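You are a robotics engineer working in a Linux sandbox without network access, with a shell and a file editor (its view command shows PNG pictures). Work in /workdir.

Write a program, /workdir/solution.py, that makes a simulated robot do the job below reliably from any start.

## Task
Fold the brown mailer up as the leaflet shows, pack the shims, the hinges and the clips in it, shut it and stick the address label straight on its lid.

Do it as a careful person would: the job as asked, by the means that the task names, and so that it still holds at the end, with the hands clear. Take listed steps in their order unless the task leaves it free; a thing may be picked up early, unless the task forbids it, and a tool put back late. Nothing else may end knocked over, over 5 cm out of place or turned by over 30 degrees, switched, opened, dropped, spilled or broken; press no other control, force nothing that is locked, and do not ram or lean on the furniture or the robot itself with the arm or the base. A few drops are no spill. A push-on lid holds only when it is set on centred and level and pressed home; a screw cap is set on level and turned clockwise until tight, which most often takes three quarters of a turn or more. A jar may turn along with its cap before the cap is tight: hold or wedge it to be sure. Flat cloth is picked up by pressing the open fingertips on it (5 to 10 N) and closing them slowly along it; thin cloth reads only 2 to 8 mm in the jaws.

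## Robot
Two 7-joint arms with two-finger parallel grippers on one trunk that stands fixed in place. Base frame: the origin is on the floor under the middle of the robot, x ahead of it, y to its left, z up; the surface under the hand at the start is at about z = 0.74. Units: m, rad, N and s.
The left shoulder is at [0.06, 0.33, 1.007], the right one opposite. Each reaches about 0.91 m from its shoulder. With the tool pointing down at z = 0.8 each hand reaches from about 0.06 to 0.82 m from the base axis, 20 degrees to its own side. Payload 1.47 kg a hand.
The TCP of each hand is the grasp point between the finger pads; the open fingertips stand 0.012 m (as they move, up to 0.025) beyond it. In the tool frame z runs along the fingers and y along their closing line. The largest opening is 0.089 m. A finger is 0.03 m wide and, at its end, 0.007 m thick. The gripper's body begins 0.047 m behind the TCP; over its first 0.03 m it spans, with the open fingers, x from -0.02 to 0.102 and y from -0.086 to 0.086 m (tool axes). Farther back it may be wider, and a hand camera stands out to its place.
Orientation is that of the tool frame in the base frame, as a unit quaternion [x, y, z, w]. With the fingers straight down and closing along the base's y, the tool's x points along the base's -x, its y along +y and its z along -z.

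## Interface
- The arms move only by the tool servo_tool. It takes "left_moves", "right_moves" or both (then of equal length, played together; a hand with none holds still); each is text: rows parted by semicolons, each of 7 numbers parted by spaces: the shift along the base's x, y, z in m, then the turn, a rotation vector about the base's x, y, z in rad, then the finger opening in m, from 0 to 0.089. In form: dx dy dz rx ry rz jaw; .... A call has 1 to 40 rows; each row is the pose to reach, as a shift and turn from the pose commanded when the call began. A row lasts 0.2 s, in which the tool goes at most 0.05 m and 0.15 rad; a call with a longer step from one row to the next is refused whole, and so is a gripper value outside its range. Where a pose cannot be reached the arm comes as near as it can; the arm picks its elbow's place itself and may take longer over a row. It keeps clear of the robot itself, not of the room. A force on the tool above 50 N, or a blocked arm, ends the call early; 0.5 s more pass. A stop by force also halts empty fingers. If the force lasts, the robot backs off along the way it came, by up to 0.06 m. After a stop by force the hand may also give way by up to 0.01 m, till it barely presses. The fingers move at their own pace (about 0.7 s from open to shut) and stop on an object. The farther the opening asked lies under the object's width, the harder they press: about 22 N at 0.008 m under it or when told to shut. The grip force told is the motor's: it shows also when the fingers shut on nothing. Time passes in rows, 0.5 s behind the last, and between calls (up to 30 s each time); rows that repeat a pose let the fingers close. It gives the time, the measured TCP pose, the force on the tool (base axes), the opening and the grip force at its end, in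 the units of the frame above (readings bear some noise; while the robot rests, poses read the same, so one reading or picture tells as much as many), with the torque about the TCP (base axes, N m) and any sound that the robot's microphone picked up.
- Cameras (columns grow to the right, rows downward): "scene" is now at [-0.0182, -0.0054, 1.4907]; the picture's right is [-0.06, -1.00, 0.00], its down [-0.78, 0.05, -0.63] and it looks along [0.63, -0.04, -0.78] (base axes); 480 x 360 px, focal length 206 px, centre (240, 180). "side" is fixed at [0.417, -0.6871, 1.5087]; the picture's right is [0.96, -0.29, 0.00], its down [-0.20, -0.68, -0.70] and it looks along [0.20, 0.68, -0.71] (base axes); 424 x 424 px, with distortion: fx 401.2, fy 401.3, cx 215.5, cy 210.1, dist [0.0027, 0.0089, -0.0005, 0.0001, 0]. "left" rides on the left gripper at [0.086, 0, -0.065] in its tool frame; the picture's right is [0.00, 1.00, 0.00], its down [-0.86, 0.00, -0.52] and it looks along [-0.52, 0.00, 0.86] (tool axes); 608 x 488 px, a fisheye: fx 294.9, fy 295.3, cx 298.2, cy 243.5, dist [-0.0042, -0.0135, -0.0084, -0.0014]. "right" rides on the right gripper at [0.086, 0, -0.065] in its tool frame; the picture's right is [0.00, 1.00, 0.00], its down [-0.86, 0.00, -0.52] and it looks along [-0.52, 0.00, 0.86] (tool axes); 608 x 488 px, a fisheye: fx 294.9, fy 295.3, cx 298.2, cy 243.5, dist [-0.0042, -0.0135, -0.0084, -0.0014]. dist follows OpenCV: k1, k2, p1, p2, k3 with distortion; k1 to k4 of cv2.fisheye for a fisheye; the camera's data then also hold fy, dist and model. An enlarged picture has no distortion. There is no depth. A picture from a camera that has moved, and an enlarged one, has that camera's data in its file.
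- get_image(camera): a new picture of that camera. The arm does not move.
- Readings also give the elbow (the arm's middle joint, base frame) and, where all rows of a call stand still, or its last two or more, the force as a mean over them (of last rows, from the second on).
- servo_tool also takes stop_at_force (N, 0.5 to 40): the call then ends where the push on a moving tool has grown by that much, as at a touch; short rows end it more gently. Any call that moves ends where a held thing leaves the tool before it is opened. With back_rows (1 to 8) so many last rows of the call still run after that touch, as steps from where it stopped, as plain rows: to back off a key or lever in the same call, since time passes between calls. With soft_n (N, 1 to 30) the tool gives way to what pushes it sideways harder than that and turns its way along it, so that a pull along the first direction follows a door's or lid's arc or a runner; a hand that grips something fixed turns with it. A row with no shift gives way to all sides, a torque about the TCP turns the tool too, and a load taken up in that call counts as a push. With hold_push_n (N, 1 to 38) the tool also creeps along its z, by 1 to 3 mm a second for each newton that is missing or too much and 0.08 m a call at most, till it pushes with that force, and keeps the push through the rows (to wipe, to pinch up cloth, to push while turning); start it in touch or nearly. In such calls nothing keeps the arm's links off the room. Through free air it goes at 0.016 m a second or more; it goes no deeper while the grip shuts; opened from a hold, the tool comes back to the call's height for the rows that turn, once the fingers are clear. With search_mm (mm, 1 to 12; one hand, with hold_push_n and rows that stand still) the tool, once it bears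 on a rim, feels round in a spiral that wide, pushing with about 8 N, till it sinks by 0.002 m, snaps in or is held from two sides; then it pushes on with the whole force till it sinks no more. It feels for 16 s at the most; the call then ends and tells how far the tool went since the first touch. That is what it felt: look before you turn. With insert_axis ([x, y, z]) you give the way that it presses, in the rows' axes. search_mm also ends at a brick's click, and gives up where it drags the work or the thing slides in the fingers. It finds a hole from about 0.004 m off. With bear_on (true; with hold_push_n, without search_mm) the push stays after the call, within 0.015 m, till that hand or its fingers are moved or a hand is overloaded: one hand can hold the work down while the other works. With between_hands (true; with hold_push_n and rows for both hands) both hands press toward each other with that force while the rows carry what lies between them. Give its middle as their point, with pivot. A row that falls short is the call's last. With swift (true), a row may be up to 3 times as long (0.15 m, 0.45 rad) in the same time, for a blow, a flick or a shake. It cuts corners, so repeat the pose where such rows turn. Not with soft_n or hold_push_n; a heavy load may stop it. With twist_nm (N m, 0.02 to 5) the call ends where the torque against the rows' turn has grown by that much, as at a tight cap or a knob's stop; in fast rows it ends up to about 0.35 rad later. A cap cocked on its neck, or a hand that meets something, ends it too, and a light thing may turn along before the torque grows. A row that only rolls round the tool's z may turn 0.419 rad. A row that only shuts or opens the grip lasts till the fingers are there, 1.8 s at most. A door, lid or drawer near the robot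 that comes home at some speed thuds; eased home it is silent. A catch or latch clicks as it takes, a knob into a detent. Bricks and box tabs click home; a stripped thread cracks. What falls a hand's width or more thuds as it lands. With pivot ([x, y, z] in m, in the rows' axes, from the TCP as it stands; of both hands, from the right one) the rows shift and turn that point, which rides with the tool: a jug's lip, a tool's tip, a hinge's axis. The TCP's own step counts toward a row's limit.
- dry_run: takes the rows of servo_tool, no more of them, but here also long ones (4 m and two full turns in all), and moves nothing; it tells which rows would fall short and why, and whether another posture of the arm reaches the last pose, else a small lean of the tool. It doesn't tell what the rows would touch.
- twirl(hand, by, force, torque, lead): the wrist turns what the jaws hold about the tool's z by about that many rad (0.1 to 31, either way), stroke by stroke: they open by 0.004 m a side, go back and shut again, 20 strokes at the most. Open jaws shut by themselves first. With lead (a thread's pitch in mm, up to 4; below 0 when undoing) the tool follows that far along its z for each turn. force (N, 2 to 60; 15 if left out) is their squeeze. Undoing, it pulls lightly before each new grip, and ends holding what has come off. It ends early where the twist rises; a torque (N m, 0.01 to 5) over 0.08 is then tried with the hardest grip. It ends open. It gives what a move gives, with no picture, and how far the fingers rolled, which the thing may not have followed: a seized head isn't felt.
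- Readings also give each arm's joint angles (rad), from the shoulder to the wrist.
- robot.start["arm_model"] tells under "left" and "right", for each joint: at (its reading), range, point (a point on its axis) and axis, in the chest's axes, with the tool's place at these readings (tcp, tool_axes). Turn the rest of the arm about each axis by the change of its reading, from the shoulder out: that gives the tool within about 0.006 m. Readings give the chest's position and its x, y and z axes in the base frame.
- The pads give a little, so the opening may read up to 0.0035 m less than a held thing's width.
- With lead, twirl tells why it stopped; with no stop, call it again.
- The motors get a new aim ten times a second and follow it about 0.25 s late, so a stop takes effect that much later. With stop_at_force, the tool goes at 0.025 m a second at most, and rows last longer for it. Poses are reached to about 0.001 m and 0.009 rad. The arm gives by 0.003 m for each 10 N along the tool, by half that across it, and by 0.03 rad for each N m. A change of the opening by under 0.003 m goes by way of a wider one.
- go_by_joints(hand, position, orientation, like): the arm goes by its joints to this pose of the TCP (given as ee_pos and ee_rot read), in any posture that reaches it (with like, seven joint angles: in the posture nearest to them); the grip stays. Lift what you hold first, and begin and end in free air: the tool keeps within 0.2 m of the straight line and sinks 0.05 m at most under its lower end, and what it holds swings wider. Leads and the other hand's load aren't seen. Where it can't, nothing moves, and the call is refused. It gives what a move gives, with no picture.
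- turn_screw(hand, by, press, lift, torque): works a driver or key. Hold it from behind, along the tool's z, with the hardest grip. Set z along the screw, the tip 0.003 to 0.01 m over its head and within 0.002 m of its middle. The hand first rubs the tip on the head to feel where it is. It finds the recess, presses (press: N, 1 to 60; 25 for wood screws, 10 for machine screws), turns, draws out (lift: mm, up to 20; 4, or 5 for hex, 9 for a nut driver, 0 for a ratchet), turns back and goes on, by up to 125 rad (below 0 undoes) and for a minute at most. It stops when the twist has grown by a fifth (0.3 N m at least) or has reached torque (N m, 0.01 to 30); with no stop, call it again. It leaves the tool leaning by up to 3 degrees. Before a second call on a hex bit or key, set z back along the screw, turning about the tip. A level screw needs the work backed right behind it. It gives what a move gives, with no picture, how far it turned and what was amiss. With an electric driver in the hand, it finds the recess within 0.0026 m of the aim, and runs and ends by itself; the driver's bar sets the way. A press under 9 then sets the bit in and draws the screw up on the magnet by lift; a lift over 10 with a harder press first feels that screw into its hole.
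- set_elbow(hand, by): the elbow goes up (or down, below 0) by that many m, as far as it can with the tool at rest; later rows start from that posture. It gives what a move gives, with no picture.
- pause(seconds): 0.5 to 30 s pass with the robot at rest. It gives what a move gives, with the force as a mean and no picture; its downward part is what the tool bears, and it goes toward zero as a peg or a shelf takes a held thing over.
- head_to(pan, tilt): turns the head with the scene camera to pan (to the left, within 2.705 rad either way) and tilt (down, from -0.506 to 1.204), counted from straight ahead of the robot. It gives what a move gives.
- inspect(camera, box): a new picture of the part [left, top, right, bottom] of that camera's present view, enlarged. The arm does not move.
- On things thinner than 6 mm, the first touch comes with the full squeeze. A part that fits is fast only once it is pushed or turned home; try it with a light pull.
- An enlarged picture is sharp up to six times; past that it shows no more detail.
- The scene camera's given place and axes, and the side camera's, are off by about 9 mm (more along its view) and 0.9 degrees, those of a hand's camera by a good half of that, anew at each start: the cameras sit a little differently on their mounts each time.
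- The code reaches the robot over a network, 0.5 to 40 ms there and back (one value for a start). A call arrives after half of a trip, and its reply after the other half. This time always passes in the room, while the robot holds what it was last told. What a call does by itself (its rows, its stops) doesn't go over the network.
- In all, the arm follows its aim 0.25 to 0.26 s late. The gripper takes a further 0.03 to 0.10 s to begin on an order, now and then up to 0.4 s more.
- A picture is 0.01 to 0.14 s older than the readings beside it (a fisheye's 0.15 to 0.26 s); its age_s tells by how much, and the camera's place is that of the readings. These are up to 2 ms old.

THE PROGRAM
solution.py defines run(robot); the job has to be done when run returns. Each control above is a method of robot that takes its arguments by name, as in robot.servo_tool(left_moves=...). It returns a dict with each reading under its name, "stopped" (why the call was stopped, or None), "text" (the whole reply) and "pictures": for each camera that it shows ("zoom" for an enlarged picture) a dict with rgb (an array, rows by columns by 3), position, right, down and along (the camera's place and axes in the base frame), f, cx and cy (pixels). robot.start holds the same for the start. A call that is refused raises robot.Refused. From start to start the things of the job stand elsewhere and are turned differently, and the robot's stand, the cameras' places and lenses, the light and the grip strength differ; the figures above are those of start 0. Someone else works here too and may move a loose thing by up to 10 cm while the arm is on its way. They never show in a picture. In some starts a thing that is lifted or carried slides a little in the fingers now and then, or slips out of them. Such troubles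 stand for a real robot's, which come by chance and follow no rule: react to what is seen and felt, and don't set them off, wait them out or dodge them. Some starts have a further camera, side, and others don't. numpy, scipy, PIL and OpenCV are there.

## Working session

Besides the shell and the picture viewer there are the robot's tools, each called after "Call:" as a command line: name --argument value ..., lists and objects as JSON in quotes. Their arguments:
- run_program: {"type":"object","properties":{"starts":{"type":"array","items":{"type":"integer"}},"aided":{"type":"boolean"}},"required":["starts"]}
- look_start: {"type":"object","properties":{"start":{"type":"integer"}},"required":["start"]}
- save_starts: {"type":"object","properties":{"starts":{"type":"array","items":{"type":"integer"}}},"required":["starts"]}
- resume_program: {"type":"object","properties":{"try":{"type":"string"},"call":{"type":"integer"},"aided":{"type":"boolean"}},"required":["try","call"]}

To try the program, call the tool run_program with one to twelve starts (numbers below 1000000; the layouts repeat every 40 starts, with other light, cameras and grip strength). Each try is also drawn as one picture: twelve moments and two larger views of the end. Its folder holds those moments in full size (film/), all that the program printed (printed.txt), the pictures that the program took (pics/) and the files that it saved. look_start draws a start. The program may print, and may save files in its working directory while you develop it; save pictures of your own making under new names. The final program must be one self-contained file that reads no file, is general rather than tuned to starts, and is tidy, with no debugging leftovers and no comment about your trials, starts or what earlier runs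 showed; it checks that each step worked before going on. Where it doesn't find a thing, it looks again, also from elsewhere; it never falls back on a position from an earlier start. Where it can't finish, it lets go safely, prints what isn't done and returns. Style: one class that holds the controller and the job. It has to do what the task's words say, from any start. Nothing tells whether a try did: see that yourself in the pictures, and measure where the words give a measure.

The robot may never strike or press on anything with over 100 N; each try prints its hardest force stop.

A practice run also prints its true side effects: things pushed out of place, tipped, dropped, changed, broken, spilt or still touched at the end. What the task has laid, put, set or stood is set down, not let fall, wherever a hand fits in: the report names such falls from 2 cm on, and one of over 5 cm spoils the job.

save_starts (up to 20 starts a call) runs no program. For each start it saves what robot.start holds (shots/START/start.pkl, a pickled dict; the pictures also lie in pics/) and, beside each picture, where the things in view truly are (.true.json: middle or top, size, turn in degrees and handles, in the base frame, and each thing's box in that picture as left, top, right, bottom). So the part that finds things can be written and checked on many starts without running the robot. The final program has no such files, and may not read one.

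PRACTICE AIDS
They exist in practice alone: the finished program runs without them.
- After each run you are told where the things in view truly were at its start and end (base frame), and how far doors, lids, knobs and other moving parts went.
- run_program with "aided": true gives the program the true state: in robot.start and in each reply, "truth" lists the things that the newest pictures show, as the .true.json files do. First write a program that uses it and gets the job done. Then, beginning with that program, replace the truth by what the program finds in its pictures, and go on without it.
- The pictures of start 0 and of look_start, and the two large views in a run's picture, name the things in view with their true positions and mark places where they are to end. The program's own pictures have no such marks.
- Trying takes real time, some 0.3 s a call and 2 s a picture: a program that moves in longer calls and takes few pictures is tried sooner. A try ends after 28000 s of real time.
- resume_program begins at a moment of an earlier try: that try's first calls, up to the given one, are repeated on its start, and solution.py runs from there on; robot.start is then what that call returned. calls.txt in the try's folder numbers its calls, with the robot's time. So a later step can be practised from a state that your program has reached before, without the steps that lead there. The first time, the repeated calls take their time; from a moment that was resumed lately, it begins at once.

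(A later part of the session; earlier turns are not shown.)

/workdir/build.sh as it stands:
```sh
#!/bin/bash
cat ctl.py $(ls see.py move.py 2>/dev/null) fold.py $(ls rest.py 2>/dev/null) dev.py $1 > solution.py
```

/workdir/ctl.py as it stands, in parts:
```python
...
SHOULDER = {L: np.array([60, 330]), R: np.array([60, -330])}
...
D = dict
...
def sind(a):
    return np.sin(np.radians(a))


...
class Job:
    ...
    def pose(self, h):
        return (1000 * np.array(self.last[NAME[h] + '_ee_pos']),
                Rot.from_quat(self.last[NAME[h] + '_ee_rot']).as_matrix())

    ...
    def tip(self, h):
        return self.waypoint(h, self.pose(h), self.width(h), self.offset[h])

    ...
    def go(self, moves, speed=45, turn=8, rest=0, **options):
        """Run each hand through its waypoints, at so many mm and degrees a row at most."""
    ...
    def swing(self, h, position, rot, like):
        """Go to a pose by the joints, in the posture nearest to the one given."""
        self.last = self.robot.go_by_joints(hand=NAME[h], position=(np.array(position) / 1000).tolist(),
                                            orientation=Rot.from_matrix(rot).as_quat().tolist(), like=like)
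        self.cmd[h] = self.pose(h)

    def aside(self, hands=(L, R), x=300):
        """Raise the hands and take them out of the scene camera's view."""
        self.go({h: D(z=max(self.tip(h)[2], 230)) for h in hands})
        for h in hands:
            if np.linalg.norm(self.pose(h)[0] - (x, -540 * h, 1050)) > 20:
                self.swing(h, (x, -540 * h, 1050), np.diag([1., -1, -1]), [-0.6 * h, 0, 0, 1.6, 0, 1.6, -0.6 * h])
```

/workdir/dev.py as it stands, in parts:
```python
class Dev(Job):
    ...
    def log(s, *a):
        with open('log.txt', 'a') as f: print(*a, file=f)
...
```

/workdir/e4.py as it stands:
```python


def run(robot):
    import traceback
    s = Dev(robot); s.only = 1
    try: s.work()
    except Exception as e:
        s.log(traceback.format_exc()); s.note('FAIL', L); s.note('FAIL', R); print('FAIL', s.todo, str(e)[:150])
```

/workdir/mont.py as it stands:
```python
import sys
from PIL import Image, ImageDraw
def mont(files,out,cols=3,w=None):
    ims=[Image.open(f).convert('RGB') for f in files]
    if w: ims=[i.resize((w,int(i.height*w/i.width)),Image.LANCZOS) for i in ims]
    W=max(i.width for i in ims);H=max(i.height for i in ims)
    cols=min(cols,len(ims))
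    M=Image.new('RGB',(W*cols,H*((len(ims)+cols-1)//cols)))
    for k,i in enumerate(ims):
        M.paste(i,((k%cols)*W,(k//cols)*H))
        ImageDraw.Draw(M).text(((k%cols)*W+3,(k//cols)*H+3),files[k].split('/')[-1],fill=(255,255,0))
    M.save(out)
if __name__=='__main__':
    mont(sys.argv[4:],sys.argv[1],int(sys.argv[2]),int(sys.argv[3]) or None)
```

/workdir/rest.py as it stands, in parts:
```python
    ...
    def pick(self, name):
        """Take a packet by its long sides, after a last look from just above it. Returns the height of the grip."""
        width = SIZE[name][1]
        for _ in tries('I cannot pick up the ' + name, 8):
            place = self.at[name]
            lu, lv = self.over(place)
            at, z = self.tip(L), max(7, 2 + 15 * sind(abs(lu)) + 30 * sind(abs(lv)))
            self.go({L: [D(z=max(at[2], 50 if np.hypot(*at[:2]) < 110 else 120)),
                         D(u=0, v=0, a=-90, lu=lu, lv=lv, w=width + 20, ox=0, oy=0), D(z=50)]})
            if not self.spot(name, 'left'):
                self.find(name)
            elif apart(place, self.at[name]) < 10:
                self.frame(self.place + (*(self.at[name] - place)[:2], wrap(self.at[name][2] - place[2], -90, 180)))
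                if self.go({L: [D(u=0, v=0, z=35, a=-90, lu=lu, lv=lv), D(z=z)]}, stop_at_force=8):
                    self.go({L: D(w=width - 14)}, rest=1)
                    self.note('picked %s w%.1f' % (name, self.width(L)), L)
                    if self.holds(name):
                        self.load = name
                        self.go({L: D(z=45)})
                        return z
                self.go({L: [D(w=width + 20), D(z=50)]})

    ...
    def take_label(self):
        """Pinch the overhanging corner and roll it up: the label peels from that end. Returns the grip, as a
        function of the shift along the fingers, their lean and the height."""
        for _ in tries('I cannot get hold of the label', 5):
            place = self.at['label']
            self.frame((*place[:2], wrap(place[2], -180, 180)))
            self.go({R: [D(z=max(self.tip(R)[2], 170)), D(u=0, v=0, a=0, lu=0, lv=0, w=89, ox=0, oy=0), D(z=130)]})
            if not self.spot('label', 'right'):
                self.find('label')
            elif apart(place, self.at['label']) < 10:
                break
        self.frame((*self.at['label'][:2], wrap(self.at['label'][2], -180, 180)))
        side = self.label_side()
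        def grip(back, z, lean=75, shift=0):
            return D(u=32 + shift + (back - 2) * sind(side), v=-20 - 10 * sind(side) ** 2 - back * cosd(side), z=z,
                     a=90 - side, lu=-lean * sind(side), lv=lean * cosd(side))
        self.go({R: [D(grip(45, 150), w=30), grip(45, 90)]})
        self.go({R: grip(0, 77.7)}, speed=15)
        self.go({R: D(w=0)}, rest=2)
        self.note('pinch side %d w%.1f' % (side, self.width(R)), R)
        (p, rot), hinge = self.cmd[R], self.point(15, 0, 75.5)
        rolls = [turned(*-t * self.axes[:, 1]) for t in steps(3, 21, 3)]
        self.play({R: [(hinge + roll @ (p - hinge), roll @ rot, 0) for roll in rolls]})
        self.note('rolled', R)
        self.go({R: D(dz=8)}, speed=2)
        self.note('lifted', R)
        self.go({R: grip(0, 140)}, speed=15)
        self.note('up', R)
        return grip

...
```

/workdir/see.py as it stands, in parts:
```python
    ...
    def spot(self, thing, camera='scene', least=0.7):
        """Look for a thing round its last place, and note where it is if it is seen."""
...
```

```bash
cd /workdir && ls runs/074_start31/pics | grep png | head -40 | tr '\n' ' '; python3 mont.py tmp/m.png 3 480 $(ls runs/074_start31/pics/*scene.png | head -2 | tail -1) $(ls runs/074_start31/pics/*zoom.png | head -1) $(ls runs/074_start31/pics/*left.png | head -5 | tail -1)
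```

```text
000_left.png 000_right.png 000_scene.png 000_side.png 007_scene.png 010_scene.png 011_zoom.png 012_zoom.png 016_left.png 018_right.png 022_left.png 024_right.png 028_left.png 030_right.png 037_scene.png 038_zoom.png 041_scene.png 042_zoom.png 045_scene.png 046_zoom.png 049_scene.png 050_zoom.png 053_scene.png 054_zoom.png 058_left.png 063_scene.png 064_zoom.png 068_left.png 073_scene.png 074_zoom.png 078_left.png 083_scene.png 084_zoom.png 088_left.png 100_scene.png 101_zoom.png 104_scene.png 105_zoom.png 108_scene.png 109_zoom.png 
```

View /workdir/tmp/m.png

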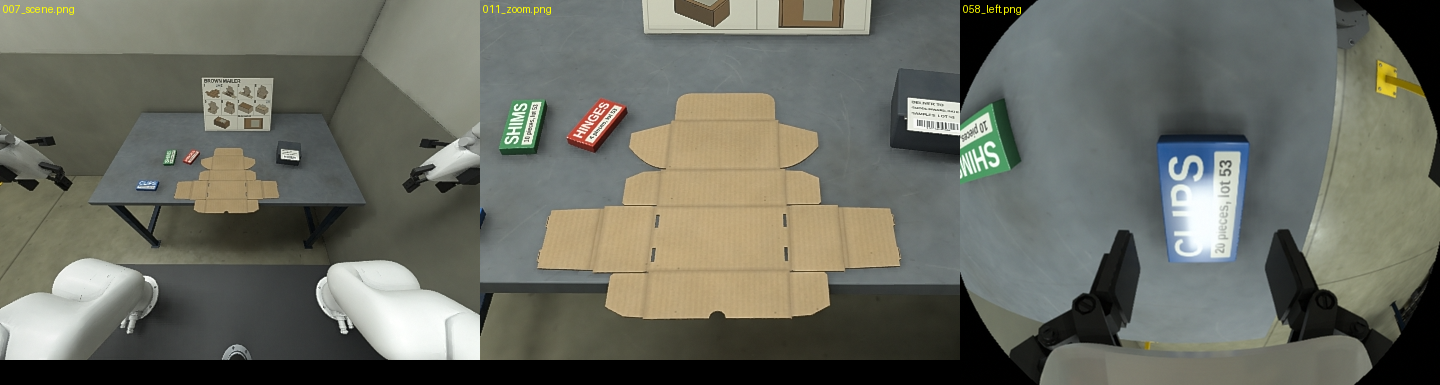

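```bash
cd /workdir && python3 - <<'E'
s=open('ctl.py').read()
a=s.index("        self.go({h: D(z=max(self.tip(h)[2], 230)) for h in hands})")
s=s[:a]+'''        for h in hands:
            if np.linalg.norm(self.pose(h)[0] - (x, -540 * h, 1050)) > 20:
                self.rise(h, 230)
                self.swing(h, (x, -540 * h, 1050), np.diag([1., -1, -1]), [-0.6 * h, 0, 0, 1.6, 0, 1.6, -0.6 * h])

    def rise(self, h, z):
        """Lift the hand to at least that height; a far-stretched one comes nearer as it rises."""
        at = self.tip(h)
        if at[2] < z:
            inward = SHOULDER[h] - self.pose(h)[0][:2]
            back = inward @ self.axes[:2, :2] * max(0, 1 - 670 / np.linalg.norm(inward)) * (z > 120)
            self.go({h: [D(z=max(at[2], min(z, 120))), D(z=z, du=h * back[0], dv=back[1])]})
'''
open('ctl.py','w').write(s)
s=open('rest.py').read()
s=s.replace('''            at, z = self.tip(L), max(7, 2 + 15 * sind(abs(lu)) + 30 * sind(abs(lv)))
            self.go({L: [D(z=max(at[2], 50 if np.hypot(*at[:2]) < 110 else 120)),
                         D(u=0, v=0, a=-90, lu=lu, lv=lv, w=width + 20, ox=0, oy=0), D(z=50)]})
            if not self.spot(name, 'left'):''','''            z = max(7, 2 + 15 * sind(abs(lu)) + 30 * sind(abs(lv)))
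            high = 50 if np.hypot(*self.tip(L)[:2]) < 110 else 115
            self.rise(L, high)
            self.go({L: [D(u=0, v=0, z=high, a=-90, lu=lu, lv=lv, w=width + 20, ox=0, oy=0), D(z=50)]})
            if not self.spot(name, 'left', 0.45):''')
s=s.replace("""            self.go({R: [D(z=max(self.tip(R)[2], 170)), D(u=0, v=0, a=0, lu=0, lv=0, w=89, ox=0, oy=0), D(z=130)]})
            if not self.spot('label', 'right'):""","""            self.go({R: [D(u=0, v=0, z=170, a=0, lu=0, lv=0, w=89, ox=0, oy=0), D(z=130)]})
            if not self.spot('label', 'right', 0.5):""")
open('rest.py','w').write(s)
s=open('e4.py').read()
s=s.replace("s.log(traceback.format_exc())","s.log([f'{f.name}:{f.lineno}' for f in traceback.extract_tb(e.__traceback__)], repr(e)[:250])")
open('e4.py','w').write(s)
E
./build.sh e4.py; cat > lg.sh <<'E'
#!/bin/bash
# lg.sh RUN [n] [grep]: tail of the logs of a run
for d in runs/$1*; do echo "== $d"; grep -E "${3:-.}" $d/log.txt | tail -${2:-12} | cut -c1-${W:-190}; done
E
chmod +x lg.sh
```

```text
(no output)
```

Call:
run_program --starts '[0,31,37,16]' --aided true

```text
start 0: the program ran to its end; ended at 483 s after 286 calls; force stops 2, the hardest at 53 N; side effects: parcel label is still touched; parcel right dust is still touched; parcel left dust is still touched; shims was let fall 2 cm into its place; picture: runs/075_start0/film.png
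truly, at the start (base frame, m): brown mailer middle [0.518, -0.03, 0.741], turned -86.0 degrees; shims middle [0.638, 0.327, 0.748], turned 102.0 degrees; brown mailer inside top [0.522, -0.029, 0.743], turned -86.0 degrees; hinges middle [0.754, 0.154, 0.748], turned -61.0 degrees; clips middle [0.505, 0.257, 0.748], turned -161.0 degrees; address label middle [0.646, -0.402, 0.815], turned -117.0 degrees; brown mailer left inner wall middle [0.501, 0.182, 0.741], turned to 0.0 degrees (shut 90.0, open 0.0); brown mailer left wall top middle [0.504, 0.144, 0.741], turned to 0.0 degrees (shut 90.0, open 0.0); brown mailer left outer wall middle [0.507, 0.104, 0.741], turned to -0.0 degrees (shut 90.0, open 0.0); brown mailer left front ear middle [0.419, 0.083, 0.741], turned to -0.0 degrees (shut 90.0, open 0.0); brown mailer right front ear middle [0.437, -0.156, 0.741], turned to -0.0 degrees (shut 90.0, open 0.0); brown mailer left back ear middle [0.598, 0.096, 0.741], turned to 0.0 degrees (shut 90.0, open 0.0); brown mailer right outer wall middle [0.528, -0.164, 0.741], turned to -0.0 degrees (shut 90.0, open 0.0); brown mailer right wall top middle [0.531, -0.203, 0.741], turned to 0.0 degrees (shut 90.0, open 0.0); brown mailer front wall middle [0.427, -0.037, 0.741], turned to 0.0 degrees (shut 90.0, open 0.0); brown mailer right inner wall middle [0.534, -0.242, 0.741], turned to 0.0 degrees (shut 90.0, open 0.0)
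truly, at the end (base frame, m): brown mailer middle [0.403, -0.026, 0.741], turned -132.0 degrees; shims middle [0.411, -0.033, 0.751], turned 48.0 degrees; brown mailer inside top [0.406, -0.028, 0.743], turned -132.0 degrees; hinges middle [0.412, -0.032, 0.767], turned -133.0 degrees; clips middle [0.412, -0.032, 0.783], turned 47.0 degrees; address label middle [0.501, -0.062, 0.816], turned -153.0 degrees; brown mailer left lid wing middle [0.478, 0.005, 0.864], turned to 119.9 degrees (shut 90.0, open 0.0); brown mailer lid middle [0.446, -0.065, 0.867], turned to 11.0 degrees (shut 90.0, open 0.0); brown mailer back wall middle [0.447, -0.066, 0.777], turned to 84.0 degrees (shut 90.0, open 0.0); brown mailer left wall top middle [0.467, 0.045, 0.814], turned to 78.6 degrees (shut 90.0, open 0.0); brown mailer left back ear middle [0.492, 0.022, 0.778], turned to 89.5 degrees (shut 90.0, open 0.0); brown mailer right lid wing middle [0.369, -0.11, 0.864], turned to 95.2 degrees (shut 90.0, open 0.0); brown mailer left inner wall middle [0.464, 0.042, 0.779], turned to 100.7 degrees (shut 90.0, open 0.0); brown mailer left outer wall middle [0.469, 0.047, 0.778], turned to 89.7 degrees (shut 90.0, open 0.0); brown mailer tuck flap middle [0.42, -0.041, 0.932], turned to 63.9 degrees (shut 90.0, open 0.0); brown mailer right back ear middle [0.362, -0.122, 0.778], turned to 82.8 degrees (shut 90.0, open 0.0)
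truly, parts that move: brown mailer left inner wall turns from 90 (shut) to 0 (open) degrees: 0 at the start, 0 to 113.5 on the way, 100.7 at the end; brown mailer left wall top turns from 90 (shut) to 0 (open) degrees: 0 at the start, -0.7 to 81.4 on the way, 78.6 at the end; brown mailer left outer wall turns from 90 (shut) to 0 (open) degrees: -0 at the start, -0 to 90.4 on the way, 89.7 at the end; brown mailer left front ear turns from 90 (shut) to 0 (open) degrees: -0 at the start, -2.2 to 151.7 on the way, 89.5 at the end; brown mailer right front ear turns from 90 (shut) to 0 (open) degrees: -0 at the start, -10.2 to 167.9 on the way, 81.5 at the end; brown mailer left back ear turns from 90 (shut) to 0 (open) degrees: 0 at the start, -15.6 to 159.8 on the way, 89.5 at the end; brown mailer right outer wall turns from 90 (shut) to 0 (open) degrees: -0 at the start, -0 to 94.6 on the way, 33.5 at the end; brown mailer right wall top turns from 90 (shut) to 0 (open) degrees: 0 at the start, -0.5 to 68.2 on the way, 41.8 at the end
FAIL ['label'] a move was cut short: stopped in row 8 (left hand): the force on the tool passed its limit at 53 N (the readings are from after the stop); the command

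start 31: the program ran to its end; ended at 272 s after 163 calls; force stops 3, the hardest at 50 N; side effects: parcel left side is still touched; parcel left front ear is still touched; picture: runs/075_start31/film.png
truly, at the start (base frame, m): brown mailer middle [0.504, 0.055, 0.741], turned -89.0 degrees; shims middle [0.717, 0.381, 0.748], turned 3.0 degrees; brown mailer inside top [0.508, 0.055, 0.743], turned -89.0 degrees; hinges middle [0.722, 0.263, 0.748], turned -23.0 degrees; clips middle [0.521, 0.446, 0.748], turned -92.0 degrees; address label middle [0.675, -0.265, 0.815], turned -98.0 degrees; brown mailer right front ear middle [0.415, -0.066, 0.741], turned to -0.0 degrees (shut 90.0, open 0.0); brown mailer right outer wall middle [0.506, -0.079, 0.741], turned to -0.0 degrees (shut 90.0, open 0.0); brown mailer right wall top middle [0.506, -0.119, 0.741], turned to 0.0 degrees (shut 90.0, open 0.0); brown mailer right inner wall middle [0.507, -0.157, 0.741], turned to 0.0 degrees (shut 90.0, open 0.0); brown mailer right back ear middle [0.596, -0.063, 0.741], turned to 0.0 degrees (shut 90.0, open 0.0); brown mailer front wall middle [0.413, 0.054, 0.741], turned to -0.0 degrees (shut 90.0, open 0.0); brown mailer left front ear middle [0.412, 0.174, 0.741], turned to -0.0 degrees (shut 90.0, open 0.0); brown mailer back wall middle [0.596, 0.056, 0.741], turned to -0.0 degrees (shut 90.0, open 0.0); brown mailer left inner wall middle [0.501, 0.268, 0.741], turned to 0.0 degrees (shut 90.0, open 0.0); brown mailer left wall top middle [0.502, 0.229, 0.741], turned to 0.0 degrees (shut 90.0, open 0.0)
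truly, at the end (base frame, m): brown mailer middle [0.466, 0.156, 0.742], turned -94.0 degrees; shims middle [0.728, 0.409, 0.748], turned 0.0 degrees; brown mailer inside top [0.47, 0.155, 0.743], turned -94.0 degrees; hinges middle [0.721, 0.496, 0.748], turned 0.0 degrees; clips middle [0.522, 0.472, 0.748], turned 0.0 degrees; address label middle [0.675, -0.265, 0.815], turned -98.0 degrees; brown mailer left outer wall middle [0.475, 0.29, 0.741], turned to -0.1 degrees (shut 90.0, open 0.0); brown mailer left wall top middle [0.477, 0.329, 0.741], turned to 0.7 degrees (shut 90.0, open 0.0); brown mailer left back ear middle [0.533, 0.251, 0.783], turned to 78.8 degrees (shut 90.0, open 0.0); brown mailer left inner wall middle [0.48, 0.368, 0.742], turned to 0.1 degrees (shut 90.0, open 0.0); brown mailer left front ear middle [0.419, 0.269, 0.781], turned to 52.4 degrees (shut 90.0, open 0.0); brown mailer left lid wing middle [0.613, 0.26, 0.835], turned to 0.0 degrees (shut 90.0, open 0.0); brown mailer back wall middle [0.546, 0.151, 0.768], turned to 48.0 degrees (shut 90.0, open 0.0); brown mailer right inner wall middle [0.453, -0.056, 0.742], turned to 0.5 degrees (shut 90.0, open 0.0); brown mailer front wall middle [0.394, 0.16, 0.773], turned to 61.3 degrees (shut 90.0, open 0.0); brown mailer right wall top middle [0.455, -0.018, 0.742], turned to 0.3 degrees (shut 90.0, open 0.0)
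truly, parts that move: brown mailer right front ear turns from 90 (shut) to 0 (open) degrees: -0 at the start, -16.6 to 1 on the way, -5.2 at the end; brown mailer right outer wall turns from 90 (shut) to 0 (open) degrees: -0 at the start, -0.9 to 1.9 on the way, 0.2 at the end; brown mailer right wall top turns from 90 (shut) to 0 (open) degrees: 0 at the start, -0.4 to 0.4 on the way, 0.3 at the end; brown mailer right inner wall turns from 90 (shut) to 0 (open) degrees: 0 at the start, -0.4 to 0.5 on the way, 0.5 at the end; brown mailer right back ear turns from 90 (shut) to 0 (open) degrees: 0 at the start, -18.2 to 93.9 on the way, 46.9 at the end; brown mailer front wall turns from 90 (shut) to 0 (open) degrees: -0 at the start, -0.1 to 145.6 on the way, 61.3 at the end; brown mailer left front ear turns from 90 (shut) to 0 (open) degrees: -0 at the start, -5.7 to 93.1 on the way, 52.4 at the end; brown mailer back wall turns from 90 (shut) to 0 (open) degrees: -0 at the start, -0 to 146.7 on the way, 48 at the end
FAIL ['fold', 'pack', 'shut', 'label'] the edge of the card was not felt

start 37: the program ran to its end; ended at 98 s after 72 calls; force stops 0; side effects: hinge pack is still touched; picture: runs/075_start37/film.png
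truly, at the start (base frame, m): brown mailer middle [0.639, -0.15, 0.741], turned 111.0 degrees; shims middle [0.577, 0.176, 0.748], turned 180.0 degrees; brown mailer inside top [0.635, -0.151, 0.743], turned 111.0 degrees; hinges middle [0.831, 0.102, 0.748], turned 123.0 degrees; clips middle [0.7, 0.248, 0.748], turned -95.0 degrees; address label middle [0.505, -0.478, 0.815], turned -93.0 degrees; brown mailer lid middle [0.469, -0.214, 0.741], turned to -0.0 degrees (shut 90.0, open 0.0); brown mailer tuck flap middle [0.388, -0.244, 0.741], turned to -0.0 degrees (shut 90.0, open 0.0); brown mailer right lid wing middle [0.43, -0.107, 0.741], turned to 0.0 degrees (shut 90.0, open 0.0); brown mailer back wall middle [0.553, -0.182, 0.741], turned to -0.0 degrees (shut 90.0, open 0.0); brown mailer left lid wing middle [0.51, -0.32, 0.741], turned to 0.0 degrees (shut 90.0, open 0.0); brown mailer right back ear middle [0.513, -0.069, 0.741], turned to 0.0 degrees (shut 90.0, open 0.0); brown mailer left back ear middle [0.597, -0.293, 0.741], turned to 0.0 degrees (shut 90.0, open 0.0); brown mailer right outer wall middle [0.592, -0.024, 0.741], turned to -0.0 degrees (shut 90.0, open 0.0); brown mailer right wall top middle [0.578, 0.013, 0.741], turned to 0.0 degrees (shut 90.0, open 0.0); brown mailer left outer wall middle [0.686, -0.276, 0.741], turned to -0.0 degrees (shut 90.0, open 0.0)
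truly, at the end (base frame, m): brown mailer middle [0.639, -0.15, 0.741], turned 111.0 degrees; shims middle [0.579, 0.38, 0.748], turned 180.0 degrees; brown mailer inside top [0.635, -0.151, 0.743], turned 111.0 degrees; hinges middle [0.826, 0.125, 0.785], turned 122.0 degrees; clips middle [0.704, 0.295, 0.748], turned -45.0 degrees; address label middle [0.505, -0.478, 0.815], turned -93.0 degrees; brown mailer right front ear middle [0.681, -0.006, 0.741], turned to -0.0 degrees (shut 90.0, open 0.0); brown mailer front wall middle [0.724, -0.118, 0.741], turned to 0.0 degrees (shut 90.0, open 0.0); brown mailer right inner wall middle [0.564, 0.049, 0.741], turned to 0.0 degrees (shut 90.0, open 0.0); brown mailer right wall top middle [0.578, 0.013, 0.741], turned to 0.0 degrees (shut 90.0, open 0.0); brown mailer right outer wall middle [0.592, -0.024, 0.741], turned to -0.0 degrees (shut 90.0, open 0.0); leaflet middle [1.005, -0.179, 0.873], turned -91.0 degrees; brown mailer left front ear middle [0.765, -0.23, 0.741], turned to -0.0 degrees (shut 90.0, open 0.0); brown mailer right back ear middle [0.513, -0.069, 0.741], turned to 0.0 degrees (shut 90.0, open 0.0); label feeder middle [0.553, -0.481, 0.777], turned -93.0 degrees; brown mailer back wall middle [0.553, -0.182, 0.741], turned to -0.0 degrees (shut 90.0, open 0.0)
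truly, parts that move: brown mailer lid turns from 90 (shut) to 0 (open) degrees: -0 at the start, -0 to -0 on the way, -0 at the end; brown mailer tuck flap turns from 90 (shut) to 0 (open) degrees: -0 at the start, -0 to -0 on the way, -0 at the end; brown mailer right lid wing turns from 90 (shut) to 0 (open) degrees: 0 at the start, 0 to 0 on the way, 0 at the end; brown mailer back wall turns from 90 (shut) to 0 (open) degrees: -0 at the start, -0 to -0 on the way, -0 at the end; brown mailer left lid wing turns from 90 (shut) to 0 (open) degrees: 0 at the start, 0 to 0 on the way, 0 at the end; brown mailer right back ear turns from 90 (shut) to 0 (open) degrees: 0 at the start, 0 to 0 on the way, 0 at the end; brown mailer left back ear turns from 90 (shut) to 0 (open) degrees: 0 at the start, 0 to 0 on the way, 0 at the end; brown mailer right outer wall turns from 90 (shut) to 0 (open) degrees: -0 at the start, -0 to -0 on the way, -0 at the end
FAIL ['fold', 'pack', 'shut', 'label'] a move was cut short: left hand out of reach, approached as far as the arm can: row 1 (row 1: joint 4 at its end (1 is at the shoulder); short by 0.01

start 16: the program ran to its end; ended at 130 s after 86 calls; force stops 1, the hardest at 50 N; side effects: parcel right front ear is still touched; picture: runs/075_start16/film.png
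truly, at the start (base frame, m): brown mailer middle [0.54, -0.094, 0.741], turned 85.0 degrees; shims middle [0.422, 0.166, 0.748], turned 140.0 degrees; brown mailer inside top [0.536, -0.093, 0.743], turned 85.0 degrees; hinges middle [0.727, 0.239, 0.748], turned -55.0 degrees; clips middle [0.635, 0.365, 0.748], turned 61.0 degrees; address label middle [0.445, -0.421, 0.815], turned -89.0 degrees; brown mailer left back ear middle [0.441, -0.206, 0.741], turned to 0.0 degrees (shut 90.0, open 0.0); brown mailer back wall middle [0.449, -0.087, 0.741], turned to -0.0 degrees (shut 90.0, open 0.0); brown mailer right back ear middle [0.46, 0.033, 0.741], turned to 0.0 degrees (shut 90.0, open 0.0); brown mailer right inner wall middle [0.557, 0.118, 0.741], turned to 0.0 degrees (shut 90.0, open 0.0); brown mailer right lid wing middle [0.369, 0.034, 0.741], turned to 0.0 degrees (shut 90.0, open 0.0); brown mailer right wall top middle [0.554, 0.08, 0.741], turned to 0.0 degrees (shut 90.0, open 0.0); brown mailer left lid wing middle [0.351, -0.193, 0.741], turned to 0.0 degrees (shut 90.0, open 0.0); brown mailer lid middle [0.359, -0.079, 0.741], turned to -0.0 degrees (shut 90.0, open 0.0); brown mailer left outer wall middle [0.53, -0.228, 0.741], turned to -0.0 degrees (shut 90.0, open 0.0); brown mailer right outer wall middle [0.551, 0.04, 0.741], turned to -0.0 degrees (shut 90.0, open 0.0)
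truly, at the end (base frame, m): brown mailer middle [0.416, -0.054, 0.742], turned -89.0 degrees; shims middle [0.425, 0.381, 0.748], turned -180.0 degrees; brown mailer inside top [0.42, -0.054, 0.743], turned -89.0 degrees; hinges middle [0.748, 0.28, 0.748], turned 0.0 degrees; clips middle [0.635, 0.365, 0.748], turned 61.0 degrees; address label middle [0.445, -0.421, 0.815], turned -89.0 degrees; brown mailer left back ear middle [0.503, 0.067, 0.742], turned to 0.1 degrees (shut 90.0, open 0.0); brown mailer right front ear middle [0.328, -0.176, 0.741], turned to -0.0 degrees (shut 90.0, open 0.0); brown mailer right outer wall middle [0.418, -0.189, 0.742], turned to -0.0 degrees (shut 90.0, open 0.0); brown mailer right wall top middle [0.419, -0.228, 0.742], turned to 0.1 degrees (shut 90.0, open 0.0); brown mailer left outer wall middle [0.413, 0.08, 0.742], turned to -0.0 degrees (shut 90.0, open 0.0); brown mailer left wall top middle [0.412, 0.119, 0.742], turned to 0.1 degrees (shut 90.0, open 0.0); brown mailer right inner wall middle [0.42, -0.267, 0.742], turned to 0.0 degrees (shut 90.0, open 0.0); brown mailer left inner wall middle [0.411, 0.158, 0.742], turned to 0.0 degrees (shut 90.0, open 0.0); brown mailer left lid wing middle [0.594, 0.063, 0.742], turned to 0.0 degrees (shut 90.0, open 0.0); brown mailer front wall middle [0.324, -0.056, 0.741], turned to -0.1 degrees (shut 90.0, open 0.0)
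truly, parts that move: brown mailer left back ear turns from 90 (shut) to 0 (open) degrees: 0 at the start, 0 to 0.1 on the way, 0.1 at the end; brown mailer back wall turns from 90 (shut) to 0 (open) degrees: -0 at the start, -0 to -0 on the way, -0 at the end; brown mailer right back ear turns from 90 (shut) to 0 (open) degrees: 0 at the start, 0 to 0 on the way, 0 at the end; brown mailer right inner wall turns from 90 (shut) to 0 (open) degrees: 0 at the start, 0 to 0 on the way, 0 at the end; brown mailer right lid wing turns from 90 (shut) to 0 (open) degrees: 0 at the start, 0 to 0 on the way, 0 at the end; brown mailer right wall top turns from 90 (shut) to 0 (open) degrees: 0 at the start, 0 to 0.1 on the way, 0.1 at the end; brown mailer left lid wing turns from 90 (shut) to 0 (open) degrees: 0 at the start, 0 to 0 on the way, 0 at the end; brown mailer lid turns from 90 (shut) to 0 (open) degrees: -0 at the start, -0 to -0 on the way, -0 at the end
FAIL ['fold', 'pack', 'shut', 'label'] a move was cut short: stopped in row 34 (right hand): the force on the tool passed its limit at 50 N (the readings are from after the stop); the comma
```

```bash
cd /workdir; grep -v "see \(shims\|hinges\|clips\)" runs/075_start0/log.txt | sed -n '9,130p' | cut -c1-210
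```

```text
   see blank 1.00 [518, -30, -86] err -0.8 -0.1 0.6
picked hinges w50.4 t89 l 1.7 0.5 8.1 -90 -5 0 F[0, 1, 0] J[0.5, 1.1, -1.0] b(44,-295 y-25 t0)
set t94 l -0.8 -0.2 8.2 -90 -5 -1 F[-1, 0, -2] J[0.6, 1.1, -1.1] b(119,-444 y-41 t0)
   see blank 1.00 [518, -30, -86] err -0.9 -0.1 0.6
   see blank 0.85 [518, -30, -86] err -0.4 -0.1 0.6
notch t109 l 154.9 75.2 0.2 -0 0 0 F[2, 2, 4] J[0.3, 0.7, 0.2] b(-0,1 y-1 t0)
slid t111 r 153.9 -71.0 0.0 -0 0 -0 F[3, 1, 6] J[-0.0, 0.5, 0.5] b(0,3 y1 t0)
   see blank 0.88 [493, 0, -89] err -1.2 -0.7 -0.3
press t133 r 0.6 107.9 2.6 0 -0 1 F[0, 1, 23] J[0.0, 0.8, 0.5] b(-1,1 y0 t0)
touch t138 l -21.8 -126.7 0.2 -176 -0 0 F[0, -3, 1] J[0.4, 0.5, -2.5] b(-1,1 y0 t0)
yaw t140 l -22.3 -126.3 10.7 -181 -12 -1 F[1, -5, -1] J[0.7, 0.4, -2.9] b(-1,1 y0 t3) B=3
swung t143 l -22.4 -4.8 163.9 -181 -25 14 F[1, -3, 2] J[0.6, 0.4, -3.0] b(-0,21 y0 t49) B=49 F=54
   see strips 0.20 [495, 0, -89] err -1.2 -7.5 0.1
press t154 r 202.1 -0.9 4.6 90 -10 0 F[-1, -3, 26] J[0.5, 0.5, 1.3] b(-8,1 y-0 t0) F=23 B=14
ramp t159 l 64.5 253.6 17.7 -89 -50 0 F[8, 5, 2] J[1.5, 1.3, -2.0] b(-6,3 y-0 t1) Lliwi=-4 B=15
hard t166 l 40.4 10.0 38.3 -90 -1 1 F[0, 4, 35] J[0.6, 0.8, -1.3] b(-6,5 y-0 t0) B=146 li=3 RBE=-16 F=23 LBE=-16
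ear t180 l 39.1 38.5 11.0 -90 -0 23 F[0, 0, 1] J[-0.2, 0.2, -0.7] b(-6,3 y-0 t0) LBE=160 B=65 RBE=-7 F=23
ear rest t182  b(-6,3 y-0 t0) LBE=84 RBE=-7
hard t191 l -63.9 -6.0 33.6 -180 -0 1 F[6, -13, 31] J[-0.2, 0.8, -2.2] b(-6,8 y-1 t0) RFE=-10 F=144 RBE=-7 B=62 LBE=84
   ! [] stopped in row 16 (right hand): the force on the tool passed its limit []
press again t201 r 203.0 -0.8 3.6 91 -9 2 F[1, -2, 26] J[0.6, 0.5, 1.3] b(11,18 y-2 t0) LFE=64 LBE=84 RBE=-7
ear t202 l 45.0 -30.0 10.6 -180 -18 -5 F[0, 1, 0] J[-0.3, 0.5, -2.5] b(16,-4 y3 t0) LFE=152 LBE=84 F=72 RBE=-7
ear rest t205  b(16,-4 y3 t0) RBE=-7 LFE=80 LBE=84
   see strips 0.73 [490, -24, -86] err -0.0 -0.1 0.7
press t214 l 203.5 0.0 4.8 -90 -10 0 F[-1, -1, 31] J[-0.4, 0.4, -1.0] b(-0,0 y-1 t0) LFE=80 LBE=84 RBE=-7
ear t228 r 40.0 37.9 11.2 -90 -0 23 F[0, -1, -1] J[-0.7, 0.1, -0.5] b(-0,-1 y-1 t0) RBE=164 B=66 F=72 LFE=80 LBE=84
ear rest t231  b(-0,0 y-1 t0) LFE=80 RBE=83 LBE=84
stood t235 r 133.0 59.2 134.0 -90 -66 0 F[1, 0, 1] J[1.0, 1.2, -2.4] b(-0,0 y-1 t0) Rliwi=3 LBE=84 LFE=80 RBE=83
stood rest t237  b(-0,0 y-1 t0) LFE=80 LBE=84 RBE=83
ear t245 r 45.9 -30.5 8.8 -180 -18 -5 F[-1, 1, 1] J[-0.3, 0.5, -2.6] b(0,1 y0 t0) RFE=168 F=71 RBE=83 B=76 LFE=80 LBE=84
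ear rest t247  b(0,1 y0 t0) RBE=83 LFE=80 LBE=84
touch t256 r 249.9 -30.6 0.3 -85 -0 0 F[4, 1, 2] J[-0.5, 0.6, -1.1] b(0,1 y0 t0) LFE=80 LBE=84 RBE=83
yaw t259 r 249.8 -31.3 10.5 -91 0 -9 F[6, -1, -1] J[-0.5, 0.9, -1.2] b(-0,0 y-1 t0) LFE=80 LBE=84 RBE=83
up t261 r 208.6 -30.6 84.8 -91 -0 0 F[2, 1, 0] J[-0.3, 0.8, -1.3] b(-1,1 y-1 t0) Rin=15 Rto=24 LFE=80 LBE=84 Rou=21 RBE=83
turned t264 r 59.3 -1.1 115.5 -180 -18 7 F[1, 0, 1] J[-0.1, 0.5, -2.8] b(-1,0 y-1 t0) Rin=13 Rto=25 RFE=102 RBE=105 LFE=80
over t265 r 54.6 -0.4 84.4 -180 -18 7 F[2, 0, 2] J[-0.2, 0.4, -2.7] b(-1,0 y-1 t0) Rto=59 Rin=17 RFE=107 RBE=108 LFE=80
around t271 l 99.5 -0.6 23.4 -180 0 6 F[-1, 0, 1] J[-0.8, 0.7, -1.9] b(-4,0 y-1 t0) Rto=64 LFE=80 Rin=13 LBE=84 RFE=105 RBE=106
pinch 3.2 t273 l 95.8 -0.2 24.0 -180 0 6 F[1, 0, 0] J[-0.8, 0.7, -1.9] b(-4,0 y0 t0) Rto=64 Rin=13 RFE=104 RBE=106
down t274 l 90.9 -0.0 22.5 -181 -0 6 F[0, -3, 15] J[-0.9, 0.7, -1.9] b(-4,0 y0 t0) Rto=64 LFE=99 Rin=13 LBE=99 RFE=107 RBE=105
down t275 l 88.3 0.5 20.1 -181 -0 6 F[-2, -5, 18] J[-0.9, 0.7, -1.9] b(-4,0 y0 t0) Rto=65 LFE=102 Rin=13 LBE=102 RFE=106 RBE=104
down t276 l 85.9 0.9 17.3 -181 -0 7 F[-6, -4, 19] J[-0.9, 0.7, -1.9] b(-4,0 y-1 t0) Rto=66 LFE=105 LBE=105 Rin=13 RFE=102 RBE=106
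low t277 r 64.2 0.1 11.1 -180 -0 7 F[1, -1, 5] J[-0.8, 0.6, -2.2] b(-4,0 y-1 t0) Rin=102 LFE=104 LBE=104 Rto=58 F=78
squeezed w18.3 t280 r 94.2 1.5 10.5 -180 0 7 F[-3, 2, 0] J[-0.8, 0.6, -2.2] b(4,2 y-1 t0) Rin=114 Rto=58 F=79
palm w11.3 t282 r 97.6 0.8 10.1 -179 1 7 F[-1, 0, 17] J[-0.8, 0.6, -2.2] b(4,2 y-1 t0) Rin=120 Rto=57 F=80
palm w10.4 t284 r 98.0 0.9 10.0 -179 1 7 F[-1, 1, 27] J[-0.8, 0.6, -2.2] b(4,2 y-1 t0) Rin=121 Rto=58 F=80
palm w10.1 t285 r 98.2 0.9 9.8 -179 1 7 F[-1, 0, 32] J[-0.8, 0.6, -2.2] b(4,2 y-1 t0) Rin=120 Rto=59 F=80
palm w9.4 t286 r 98.6 0.9 9.3 -179 1 7 F[0, 0, 39] J[-0.8, 0.6, -2.2] b(4,2 y-1 t0) Rin=119 Rto=60 F=80
palm w9.4 t286 r 98.7 0.8 9.0 -179 1 7 F[-1, 1, 44] J[-0.8, 0.6, -2.2] b(4,2 y-1 t0) Rin=117 Rto=62 F=80
rolled t288 r 99.1 0.4 8.9 -179 1 7 F[-3, 0, 9] J[-0.8, 0.6, -2.2] b(4,2 y-1 t0) Rin=117 Rto=63 F=81
   see strips 0.48 [490, -27, -85] err 1.3 0.9 -0.2
touch t299 l 248.6 -29.6 0.2 -86 -0 0 F[5, 0, 3] J[-0.5, 0.5, -0.8] b(1,-0 y0 t1) Rin=117 Rto=63 F=81 B=83
yaw t302 l 246.9 -28.6 11.5 -91 0 -9 F[5, 1, 0] J[-0.5, 0.8, -0.9] b(3,-1 y0 t0) Rin=117 Rto=63 Lin=3 Lto=3 F=81 B=83
up t304 l 206.3 -28.7 86.0 -91 0 -0 F[2, -1, 1] J[-0.2, 0.8, -1.0] b(3,-1 y0 t0) Rin=117 Rto=63 Lin=14 Lto=15 F=81 B=83
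turned t307 l 59.4 0.4 115.9 -180 -18 7 F[2, 1, 0] J[-0.1, 0.4, -2.5] b(3,-2 y1 t0) Rin=116 Rto=63 Lin=13 Lto=30
over t308 l 53.8 1.1 85.1 -180 -18 7 F[1, 0, 2] J[-0.3, 0.3, -2.4] b(3,-1 y0 t0) Rin=116 Lto=67 Lin=13 Rto=64
low t310 l 63.5 0.7 10.4 -180 0 7 F[-1, -1, 3] J[-0.8, 0.6, -1.9] b(3,-1 y0 t0) Rin=116 Rto=64 Lto=66
squeezed w9.9 t312 l 93.3 0.3 11.6 -180 0 7 F[-2, 1, -1] J[-0.9, 0.7, -1.8] b(2,-1 y1 t1) Lin=113 Rin=116 Lto=67 Rto=64
palm w9.9 t314 l 93.9 0.3 9.4 -180 -0 7 F[-4, 0, 12] J[-0.9, 0.7, -1.8] b(2,-1 y1 t0) Lin=113 Rin=116 Lto=67 Rto=64
palm w9.9 t315 l 93.9 0.2 8.6 -180 -0 7 F[-1, 0, 24] J[-0.9, 0.7, -1.8] b(2,-1 y0 t0) Lin=110 Rin=116 Rto=64 Lto=70
palm w9.9 t316 l 93.9 -0.1 8.0 -180 -0 7 F[-2, 1, 28] J[-0.9, 0.7, -1.8] b(1,-1 y0 t0) Lin=108 Rin=115 Rto=65 Lto=72
palm w9.9 t317 l 94.0 -0.3 7.5 -180 -0 7 F[-2, 2, 32] J[-0.9, 0.7, -1.8] b(1,-1 y0 t0) Lin=104 Rin=115 Rto=65 Lto=76
   ! ['heard: click, click']  []
palm w9.9 t318 l 93.8 -0.4 7.0 -180 -0 6 F[-3, 3, 38] J[-0.9, 0.7, -1.8] b(1,-1 y0 t0) Rin=115 Lin=100 Rto=65 Lto=80
rolled t319 l 93.8 -0.5 7.1 -180 -0 6 F[-1, 0, 9] J[-0.9, 0.7, -1.8] b(2,-1 y0 t0) Rin=115 Lin=100 Rto=65 Lto=80
behind t326 r 138.4 86.5 138.6 -90 -72 0 F[10, 0, 4] J[0.4, 1.0, -2.0] b(-2,2 y2 t0) Lin=99 Lto=81 Rliwi=7 F=83 B=83 Rto=38
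ploughed t329 r 51.1 21.4 136.7 -90 -72 -0 F[-2, 0, 1] J[0.5, 0.7, -2.0] b(1,-1 y0 t0) Lin=99 Rliwi=129 Lto=81 Rin=74 RBE=83
squeezed w8.7 t330 r 52.3 48.3 137.3 -90 -72 1 F[0, 2, 0] J[0.5, 0.7, -2.0] b(1,-2 y-1 t0) Lin=99 Rliwi=172 Lto=81 li=3 Rin=70
wing t334  b(1,-2 y0 t0) Lin=99 Lto=81 F=83 Rto=37 Rin=70
holding w42.0 t340 r 97.3 -20.9 70.7 -180 1 26 F[11, -6, 26] J[-0.9, 0.2, -2.0] b(-2,3 y2 t0) Lin=99 Lto=81 Rin=63 RFE=100 Rto=58 Rou=43 Rliwi=87
   see box 0.35 [497, -20, -85] err 1.6 -8.8 0.6
behind t347 l 130.2 83.7 135.9 -90 -72 0 F[1, 0, 1] J[0.1, 0.5, -1.7] b(-10,-1 y-1 t0) Rin=64 RFE=98 Rto=58 Rou=41 Rliwi=87 F=83 Lto=81
ploughed t350 l 50.4 21.5 136.6 -90 -72 0 F[1, 0, -1] J[0.1, 0.3, -1.7] b(-11,-1 y-1 t3) Lliwi=138 Rin=64 RFE=98 Rto=58 Rou=41 Rliwi=86 Lto=81
squeezed w9.3 t351 l 51.5 48.9 137.1 -90 -73 0 F[1, 0, 2] J[0.1, 0.3, -1.7] b(-12,-2 y0 t3) Lliwi=172 Rin=63 RFE=97 li=4 Rto=59 Rliwi=85 Rou=40 Lto=81
wing t354  b(-13,-1 y0 t1) Rin=63 Rto=60 Rou=38 Rliwi=84 RBE=82 F=83 Lliwi=89 Lto=81
tuck w2.4 t360 l 24.8 55.7 215.4 -90 0 -0 F[0, 1, 1] J[0.5, 1.4, -1.2] b(-14,-0 y0 t1) Rin=63 Rto=60 Rliwi=84 Rou=36 RBE=82 li=4 F=84 Lliwi=89
bent t363 l 27.6 144.9 114.0 -90 0 36 F[3, 4, 3] J[0.6, 0.4, -1.2] b(-15,-0 y0 t0) tuF=119 RFE=75 Rin=56 li=-82 Lliwi=89 Rto=68 Rou=28 RBE=81 Rliwi=84
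eased t365 l 26.8 126.1 176.4 -90 0 20 F[3, 4, 3] J[0.5, 0.8, -1.2] b(-16,1 y-1 t1) tuF=70 RFE=75 Rin=56 Rto=68 Rou=27 RBE=82 li=-48 Lliwi=89 Rliwi=84
tuck rest t367  b(-22,6 y-2 t9) RFE=80 Rin=63 tuF=61 Rou=30 Rto=62 RBE=82 Lliwi=89 Rliwi=84 li=-43
   see box 0.54 [495, -15, -91] err 0.6 -0.8 -0.2
DONE fold t374  b(-1,-1 y0 t0) Lliwi=88 Rto=30 Rin=65 Lto=80 Rliwi=78 Rou=42 Lin=99
picked shims w54.0 t381 l 0.5 1.0 7.9 -90 -0 0 F[0, 0, -1] J[-0.7, 0.9, -0.4] b(139,-361 y-46 t0) Rto=30 Rin=65 Rliwi=78 Rou=42 RBE=83 RFE=82 Lliwi=88
over box w54.0 t386 l -0.7 1.1 107.2 -90 0 0 F[0, 0, -2] J[-0.7, 1.1, -0.5] b(-1,-1 y0 t0) li=-41 Lto=80 Lliwi=88 Rliwi=78 Lin=99 Rin=65 tuF=61
set t389 l -0.9 1.1 28.6 -90 0 0 F[-1, 1, -1] J[-0.8, 1.0, -0.4] b(-1,-1 y0 t0) Lin=99 Lto=80 RBE=83 RFE=82 li=-41
packed 0.54 t391 l 0.4 1.1 119.8 -90 0 0 F[0, 0, 0] J[-0.7, 1.2, -0.5] b(-1,-1 y0 t0) li=-41 Lto=80 Lliwi=88 Rliwi=78 tuF=61 Lin=99 Rin=65
picked hinges w49.9 t400 l 0.6 1.0 8.8 -90 -0 0 F[-1, 0, 1] J[-0.8, 1.2, -0.5] b(90,-448 y-46 t0) Rto=30 Rin=65 Rliwi=78 Rou=42 RBE=83 RFE=82 tuF=61 li=-41 Lliwi=88
over box w49.9 t405 l 0.1 2.4 105.5 -90 0 0 F[1, 0, -1] J[-0.7, 1.1, -0.4] b(-1,-1 y0 t0) li=-41 Lto=80 Lliwi=88 Rliwi=78 Lin=99 tuF=61
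set t407 l 0.4 1.8 29.5 -90 0 0 F[0, 0, -1] J[-0.9, 1.0, -0.4] b(-1,-1 y0 t0) Lin=99 Lto=80 RBE=83 RFE=82 li=-41
packed 1.00 t410 l -0.3 2.5 120.3 -90 0 0 F[0, 0, 0] J[-0.7, 1.2, -0.5] b(-1,-1 y0 t0) li=-41 Lliwi=88 Lto=80 Rliwi=78 tuF=61 Lin=99 Rin=65
picked clips w51.9 t420 l 0.1 -0.8 8.3 -90 -0 0 F[0, 0, -2] J[-0.7, 0.7, 0.4] b(-5,-391 y-91 t0) Rto=30 Rin=65 Rliwi=78 Rou=42 RBE=83 RFE=82
over box w51.9 t425 l -0.4 1.0 106.7 -90 0 -0 F[1, 0, -1] J[-0.8, 1.2, -0.4] b(-1,-1 y0 t0) li=-41 Lto=80 Lliwi=88 Rliwi=78 Lin=99 Rin=65 tuF=61
set t427 l 0.1 1.5 45.0 -90 0 -0 F[1, -1, 0] J[-0.9, 1.1, -0.4] b(-1,-1 y0 t0) Lto=80 Lin=99 li=-41 RBE=83 RFE=82
packed 0.67 t430 l 0.3 1.0 119.1 -90 0 -0 F[0, 0, 0] J[-0.8, 1.2, -0.4] b(-1,-1 y0 t0) li=-41 Lto=80 Lliwi=88 Rliwi=78 tuF=61 Lin=99 Rin=65
DONE pack t432  b(-1,-1 y0 t0) Lto=80 Lin=99 Lliwi=88 Rto=30 Rin=65 Rliwi=78
   see box 0.55 [495, -15, -91] err 0.6 -0.7 0.1
behind t438 r 31.2 150.8 122.6 -0 -15 -0 F[1, 0, 0] J[0.7, 1.1, 0.0] b(-1,3 y-2 t0) tuF=61 li=-41 Rliwi=78 Lin=99 Lto=80 RFE=82
15 t441 r 30.3 35.6 151.6 -0 -15 0 F[-2, 0, 0] J[0.5, 0.9, 0.1] b(-1,3 y-2 t0) li=15 tuF=61 Rliwi=78 Lin=100 Lto=80 RFE=82 Lliwi=88
wings in t442 r 30.4 27.2 119.7 -0 -15 0 F[0, 2, 4] J[0.6, 0.9, 0.1] b(-1,3 y-2 t0) li=33 Rliwi=61 tuF=61 Lin=100 Lto=80 RFE=82
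bent t447 l 9.7 -40.5 99.0 -90 -15 55 F[0, -2, 0] J[-2.2, 0.5, 1.4] b(0,-5 y-5 t0) li=33 tuF=116 Rliwi=69 Lliwi=88 Lto=80 Lin=100
tuck in t448 l 9.4 -44.1 89.2 -90 -15 55 F[-1, -1, 0] J[-2.2, 0.5, 1.4] b(-0,-20 y-8 t0) li=30 tuF=94 Rliwi=70 Lliwi=88 Lto=80 Lin=100
off t449 r 31.6 13.9 96.5 -0 -15 0 F[1, 2, 2] J[0.6, 0.8, 0.1] b(-2,-25 y-9 t0) li=27 Rliwi=72 tuF=64 Rin=67 Lliwi=88 RFE=82 Lto=80
down t451 r 31.0 -25.2 80.8 -0 -15 -0 F[2, 1, 1] J[0.6, 0.7, 0.1] b(-14,-68 y-20 t0) li=11 Rliwi=72 tuF=64 Lliwi=88 Rin=66 RFE=82 Lto=80
pressed t453 r 31.0 -24.6 64.9 -0 -15 -0 F[0, 0, 0] J[0.6, 0.7, 0.0] b(-14,-70 y-21 t0) li=16 tuF=64 Rliwi=73 Rin=66 Lliwi=88 RFE=82
shut t454  b(-14,-70 y-21 t0) li=6 tuF=64 Rliwi=73 Lliwi=88 Lto=80 Rin=66
DONE shut t457  b(-14,-70 y-21 t0) label [384, 157, 75] y-26 t0
   see label 0.72 [646, -402, -117] err -0.6 1.0 -0.0
pinch side 60 w1.0 t469 r 29.8 -27.8 80.2 30 -65 38 F[0, -3, 4] J[2.1, 1.5, -1.1] b(-257,-377 y5 t0) label [0, 2, 80] y0 t0
rolled t471 r 27.6 -27.7 85.2 23 -47 33 F[-3, 0, 3] J[1.9, 1.0, -1.1] b(-257,-377 y5 t0) label [-2, 2, 84] y0 t0
lifted t472 r 29.3 -28.1 91.1 23 -47 33 F[-1, 0, 0] J[1.9, 0.9, -1.0] b(-257,-377 y5 t0) label [1, 1, 87] y0 t10
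up t473 r 28.8 -27.5 140.8 30 -65 38 F[0, 0, 0] J[2.0, 1.3, -1.0] b(-257,-377 y5 t0) label [1, 0, 124] y1 t23
   see box 0.21 [426, -1, -112] err 65.3 -8.8 22.0
over t476 r 50.7 -28.1 137.9 30 -65 37 F[-1, 0, 0] J[2.2, 1.0, -1.2] b(-11,-66 y-22 t0) label [24, 4, 127] y-11 t45
laid t478 r 52.3 -24.2 91.0 30 -57 34 F[2, 3, 5] J[2.3, 0.9, -1.2] b(-11,-66 y-22 t0) label [30, 10, 75] y-22 t43
   ! [] stopped in row 8 (left hand): the force on the tool passed its limit a []
['run:1140', 'work:1074', 'stick_label:984', 'go:1098', 'go:222', 'play:259'] RuntimeError('a move was cut short: stopped in row 8 (left hand): the force on the tool passed its limit at 53 N (the readings are f
FAIL t484 l 15.4 23.7 100.5 1 -27 1 F[2, 1, 0] J[-0.2, 0.5, 0.6] b(16,-88 y-42 t0) label [52, 10, 76] y-63 t60
FAIL t484 r 62.9 -24.8 87.6 31 -56 34 F[2, -1, 0] J[2.2, 0.9, -1.2] b(16,-88 y-42 t0) label [52, 10, 76] y-63 t60
```

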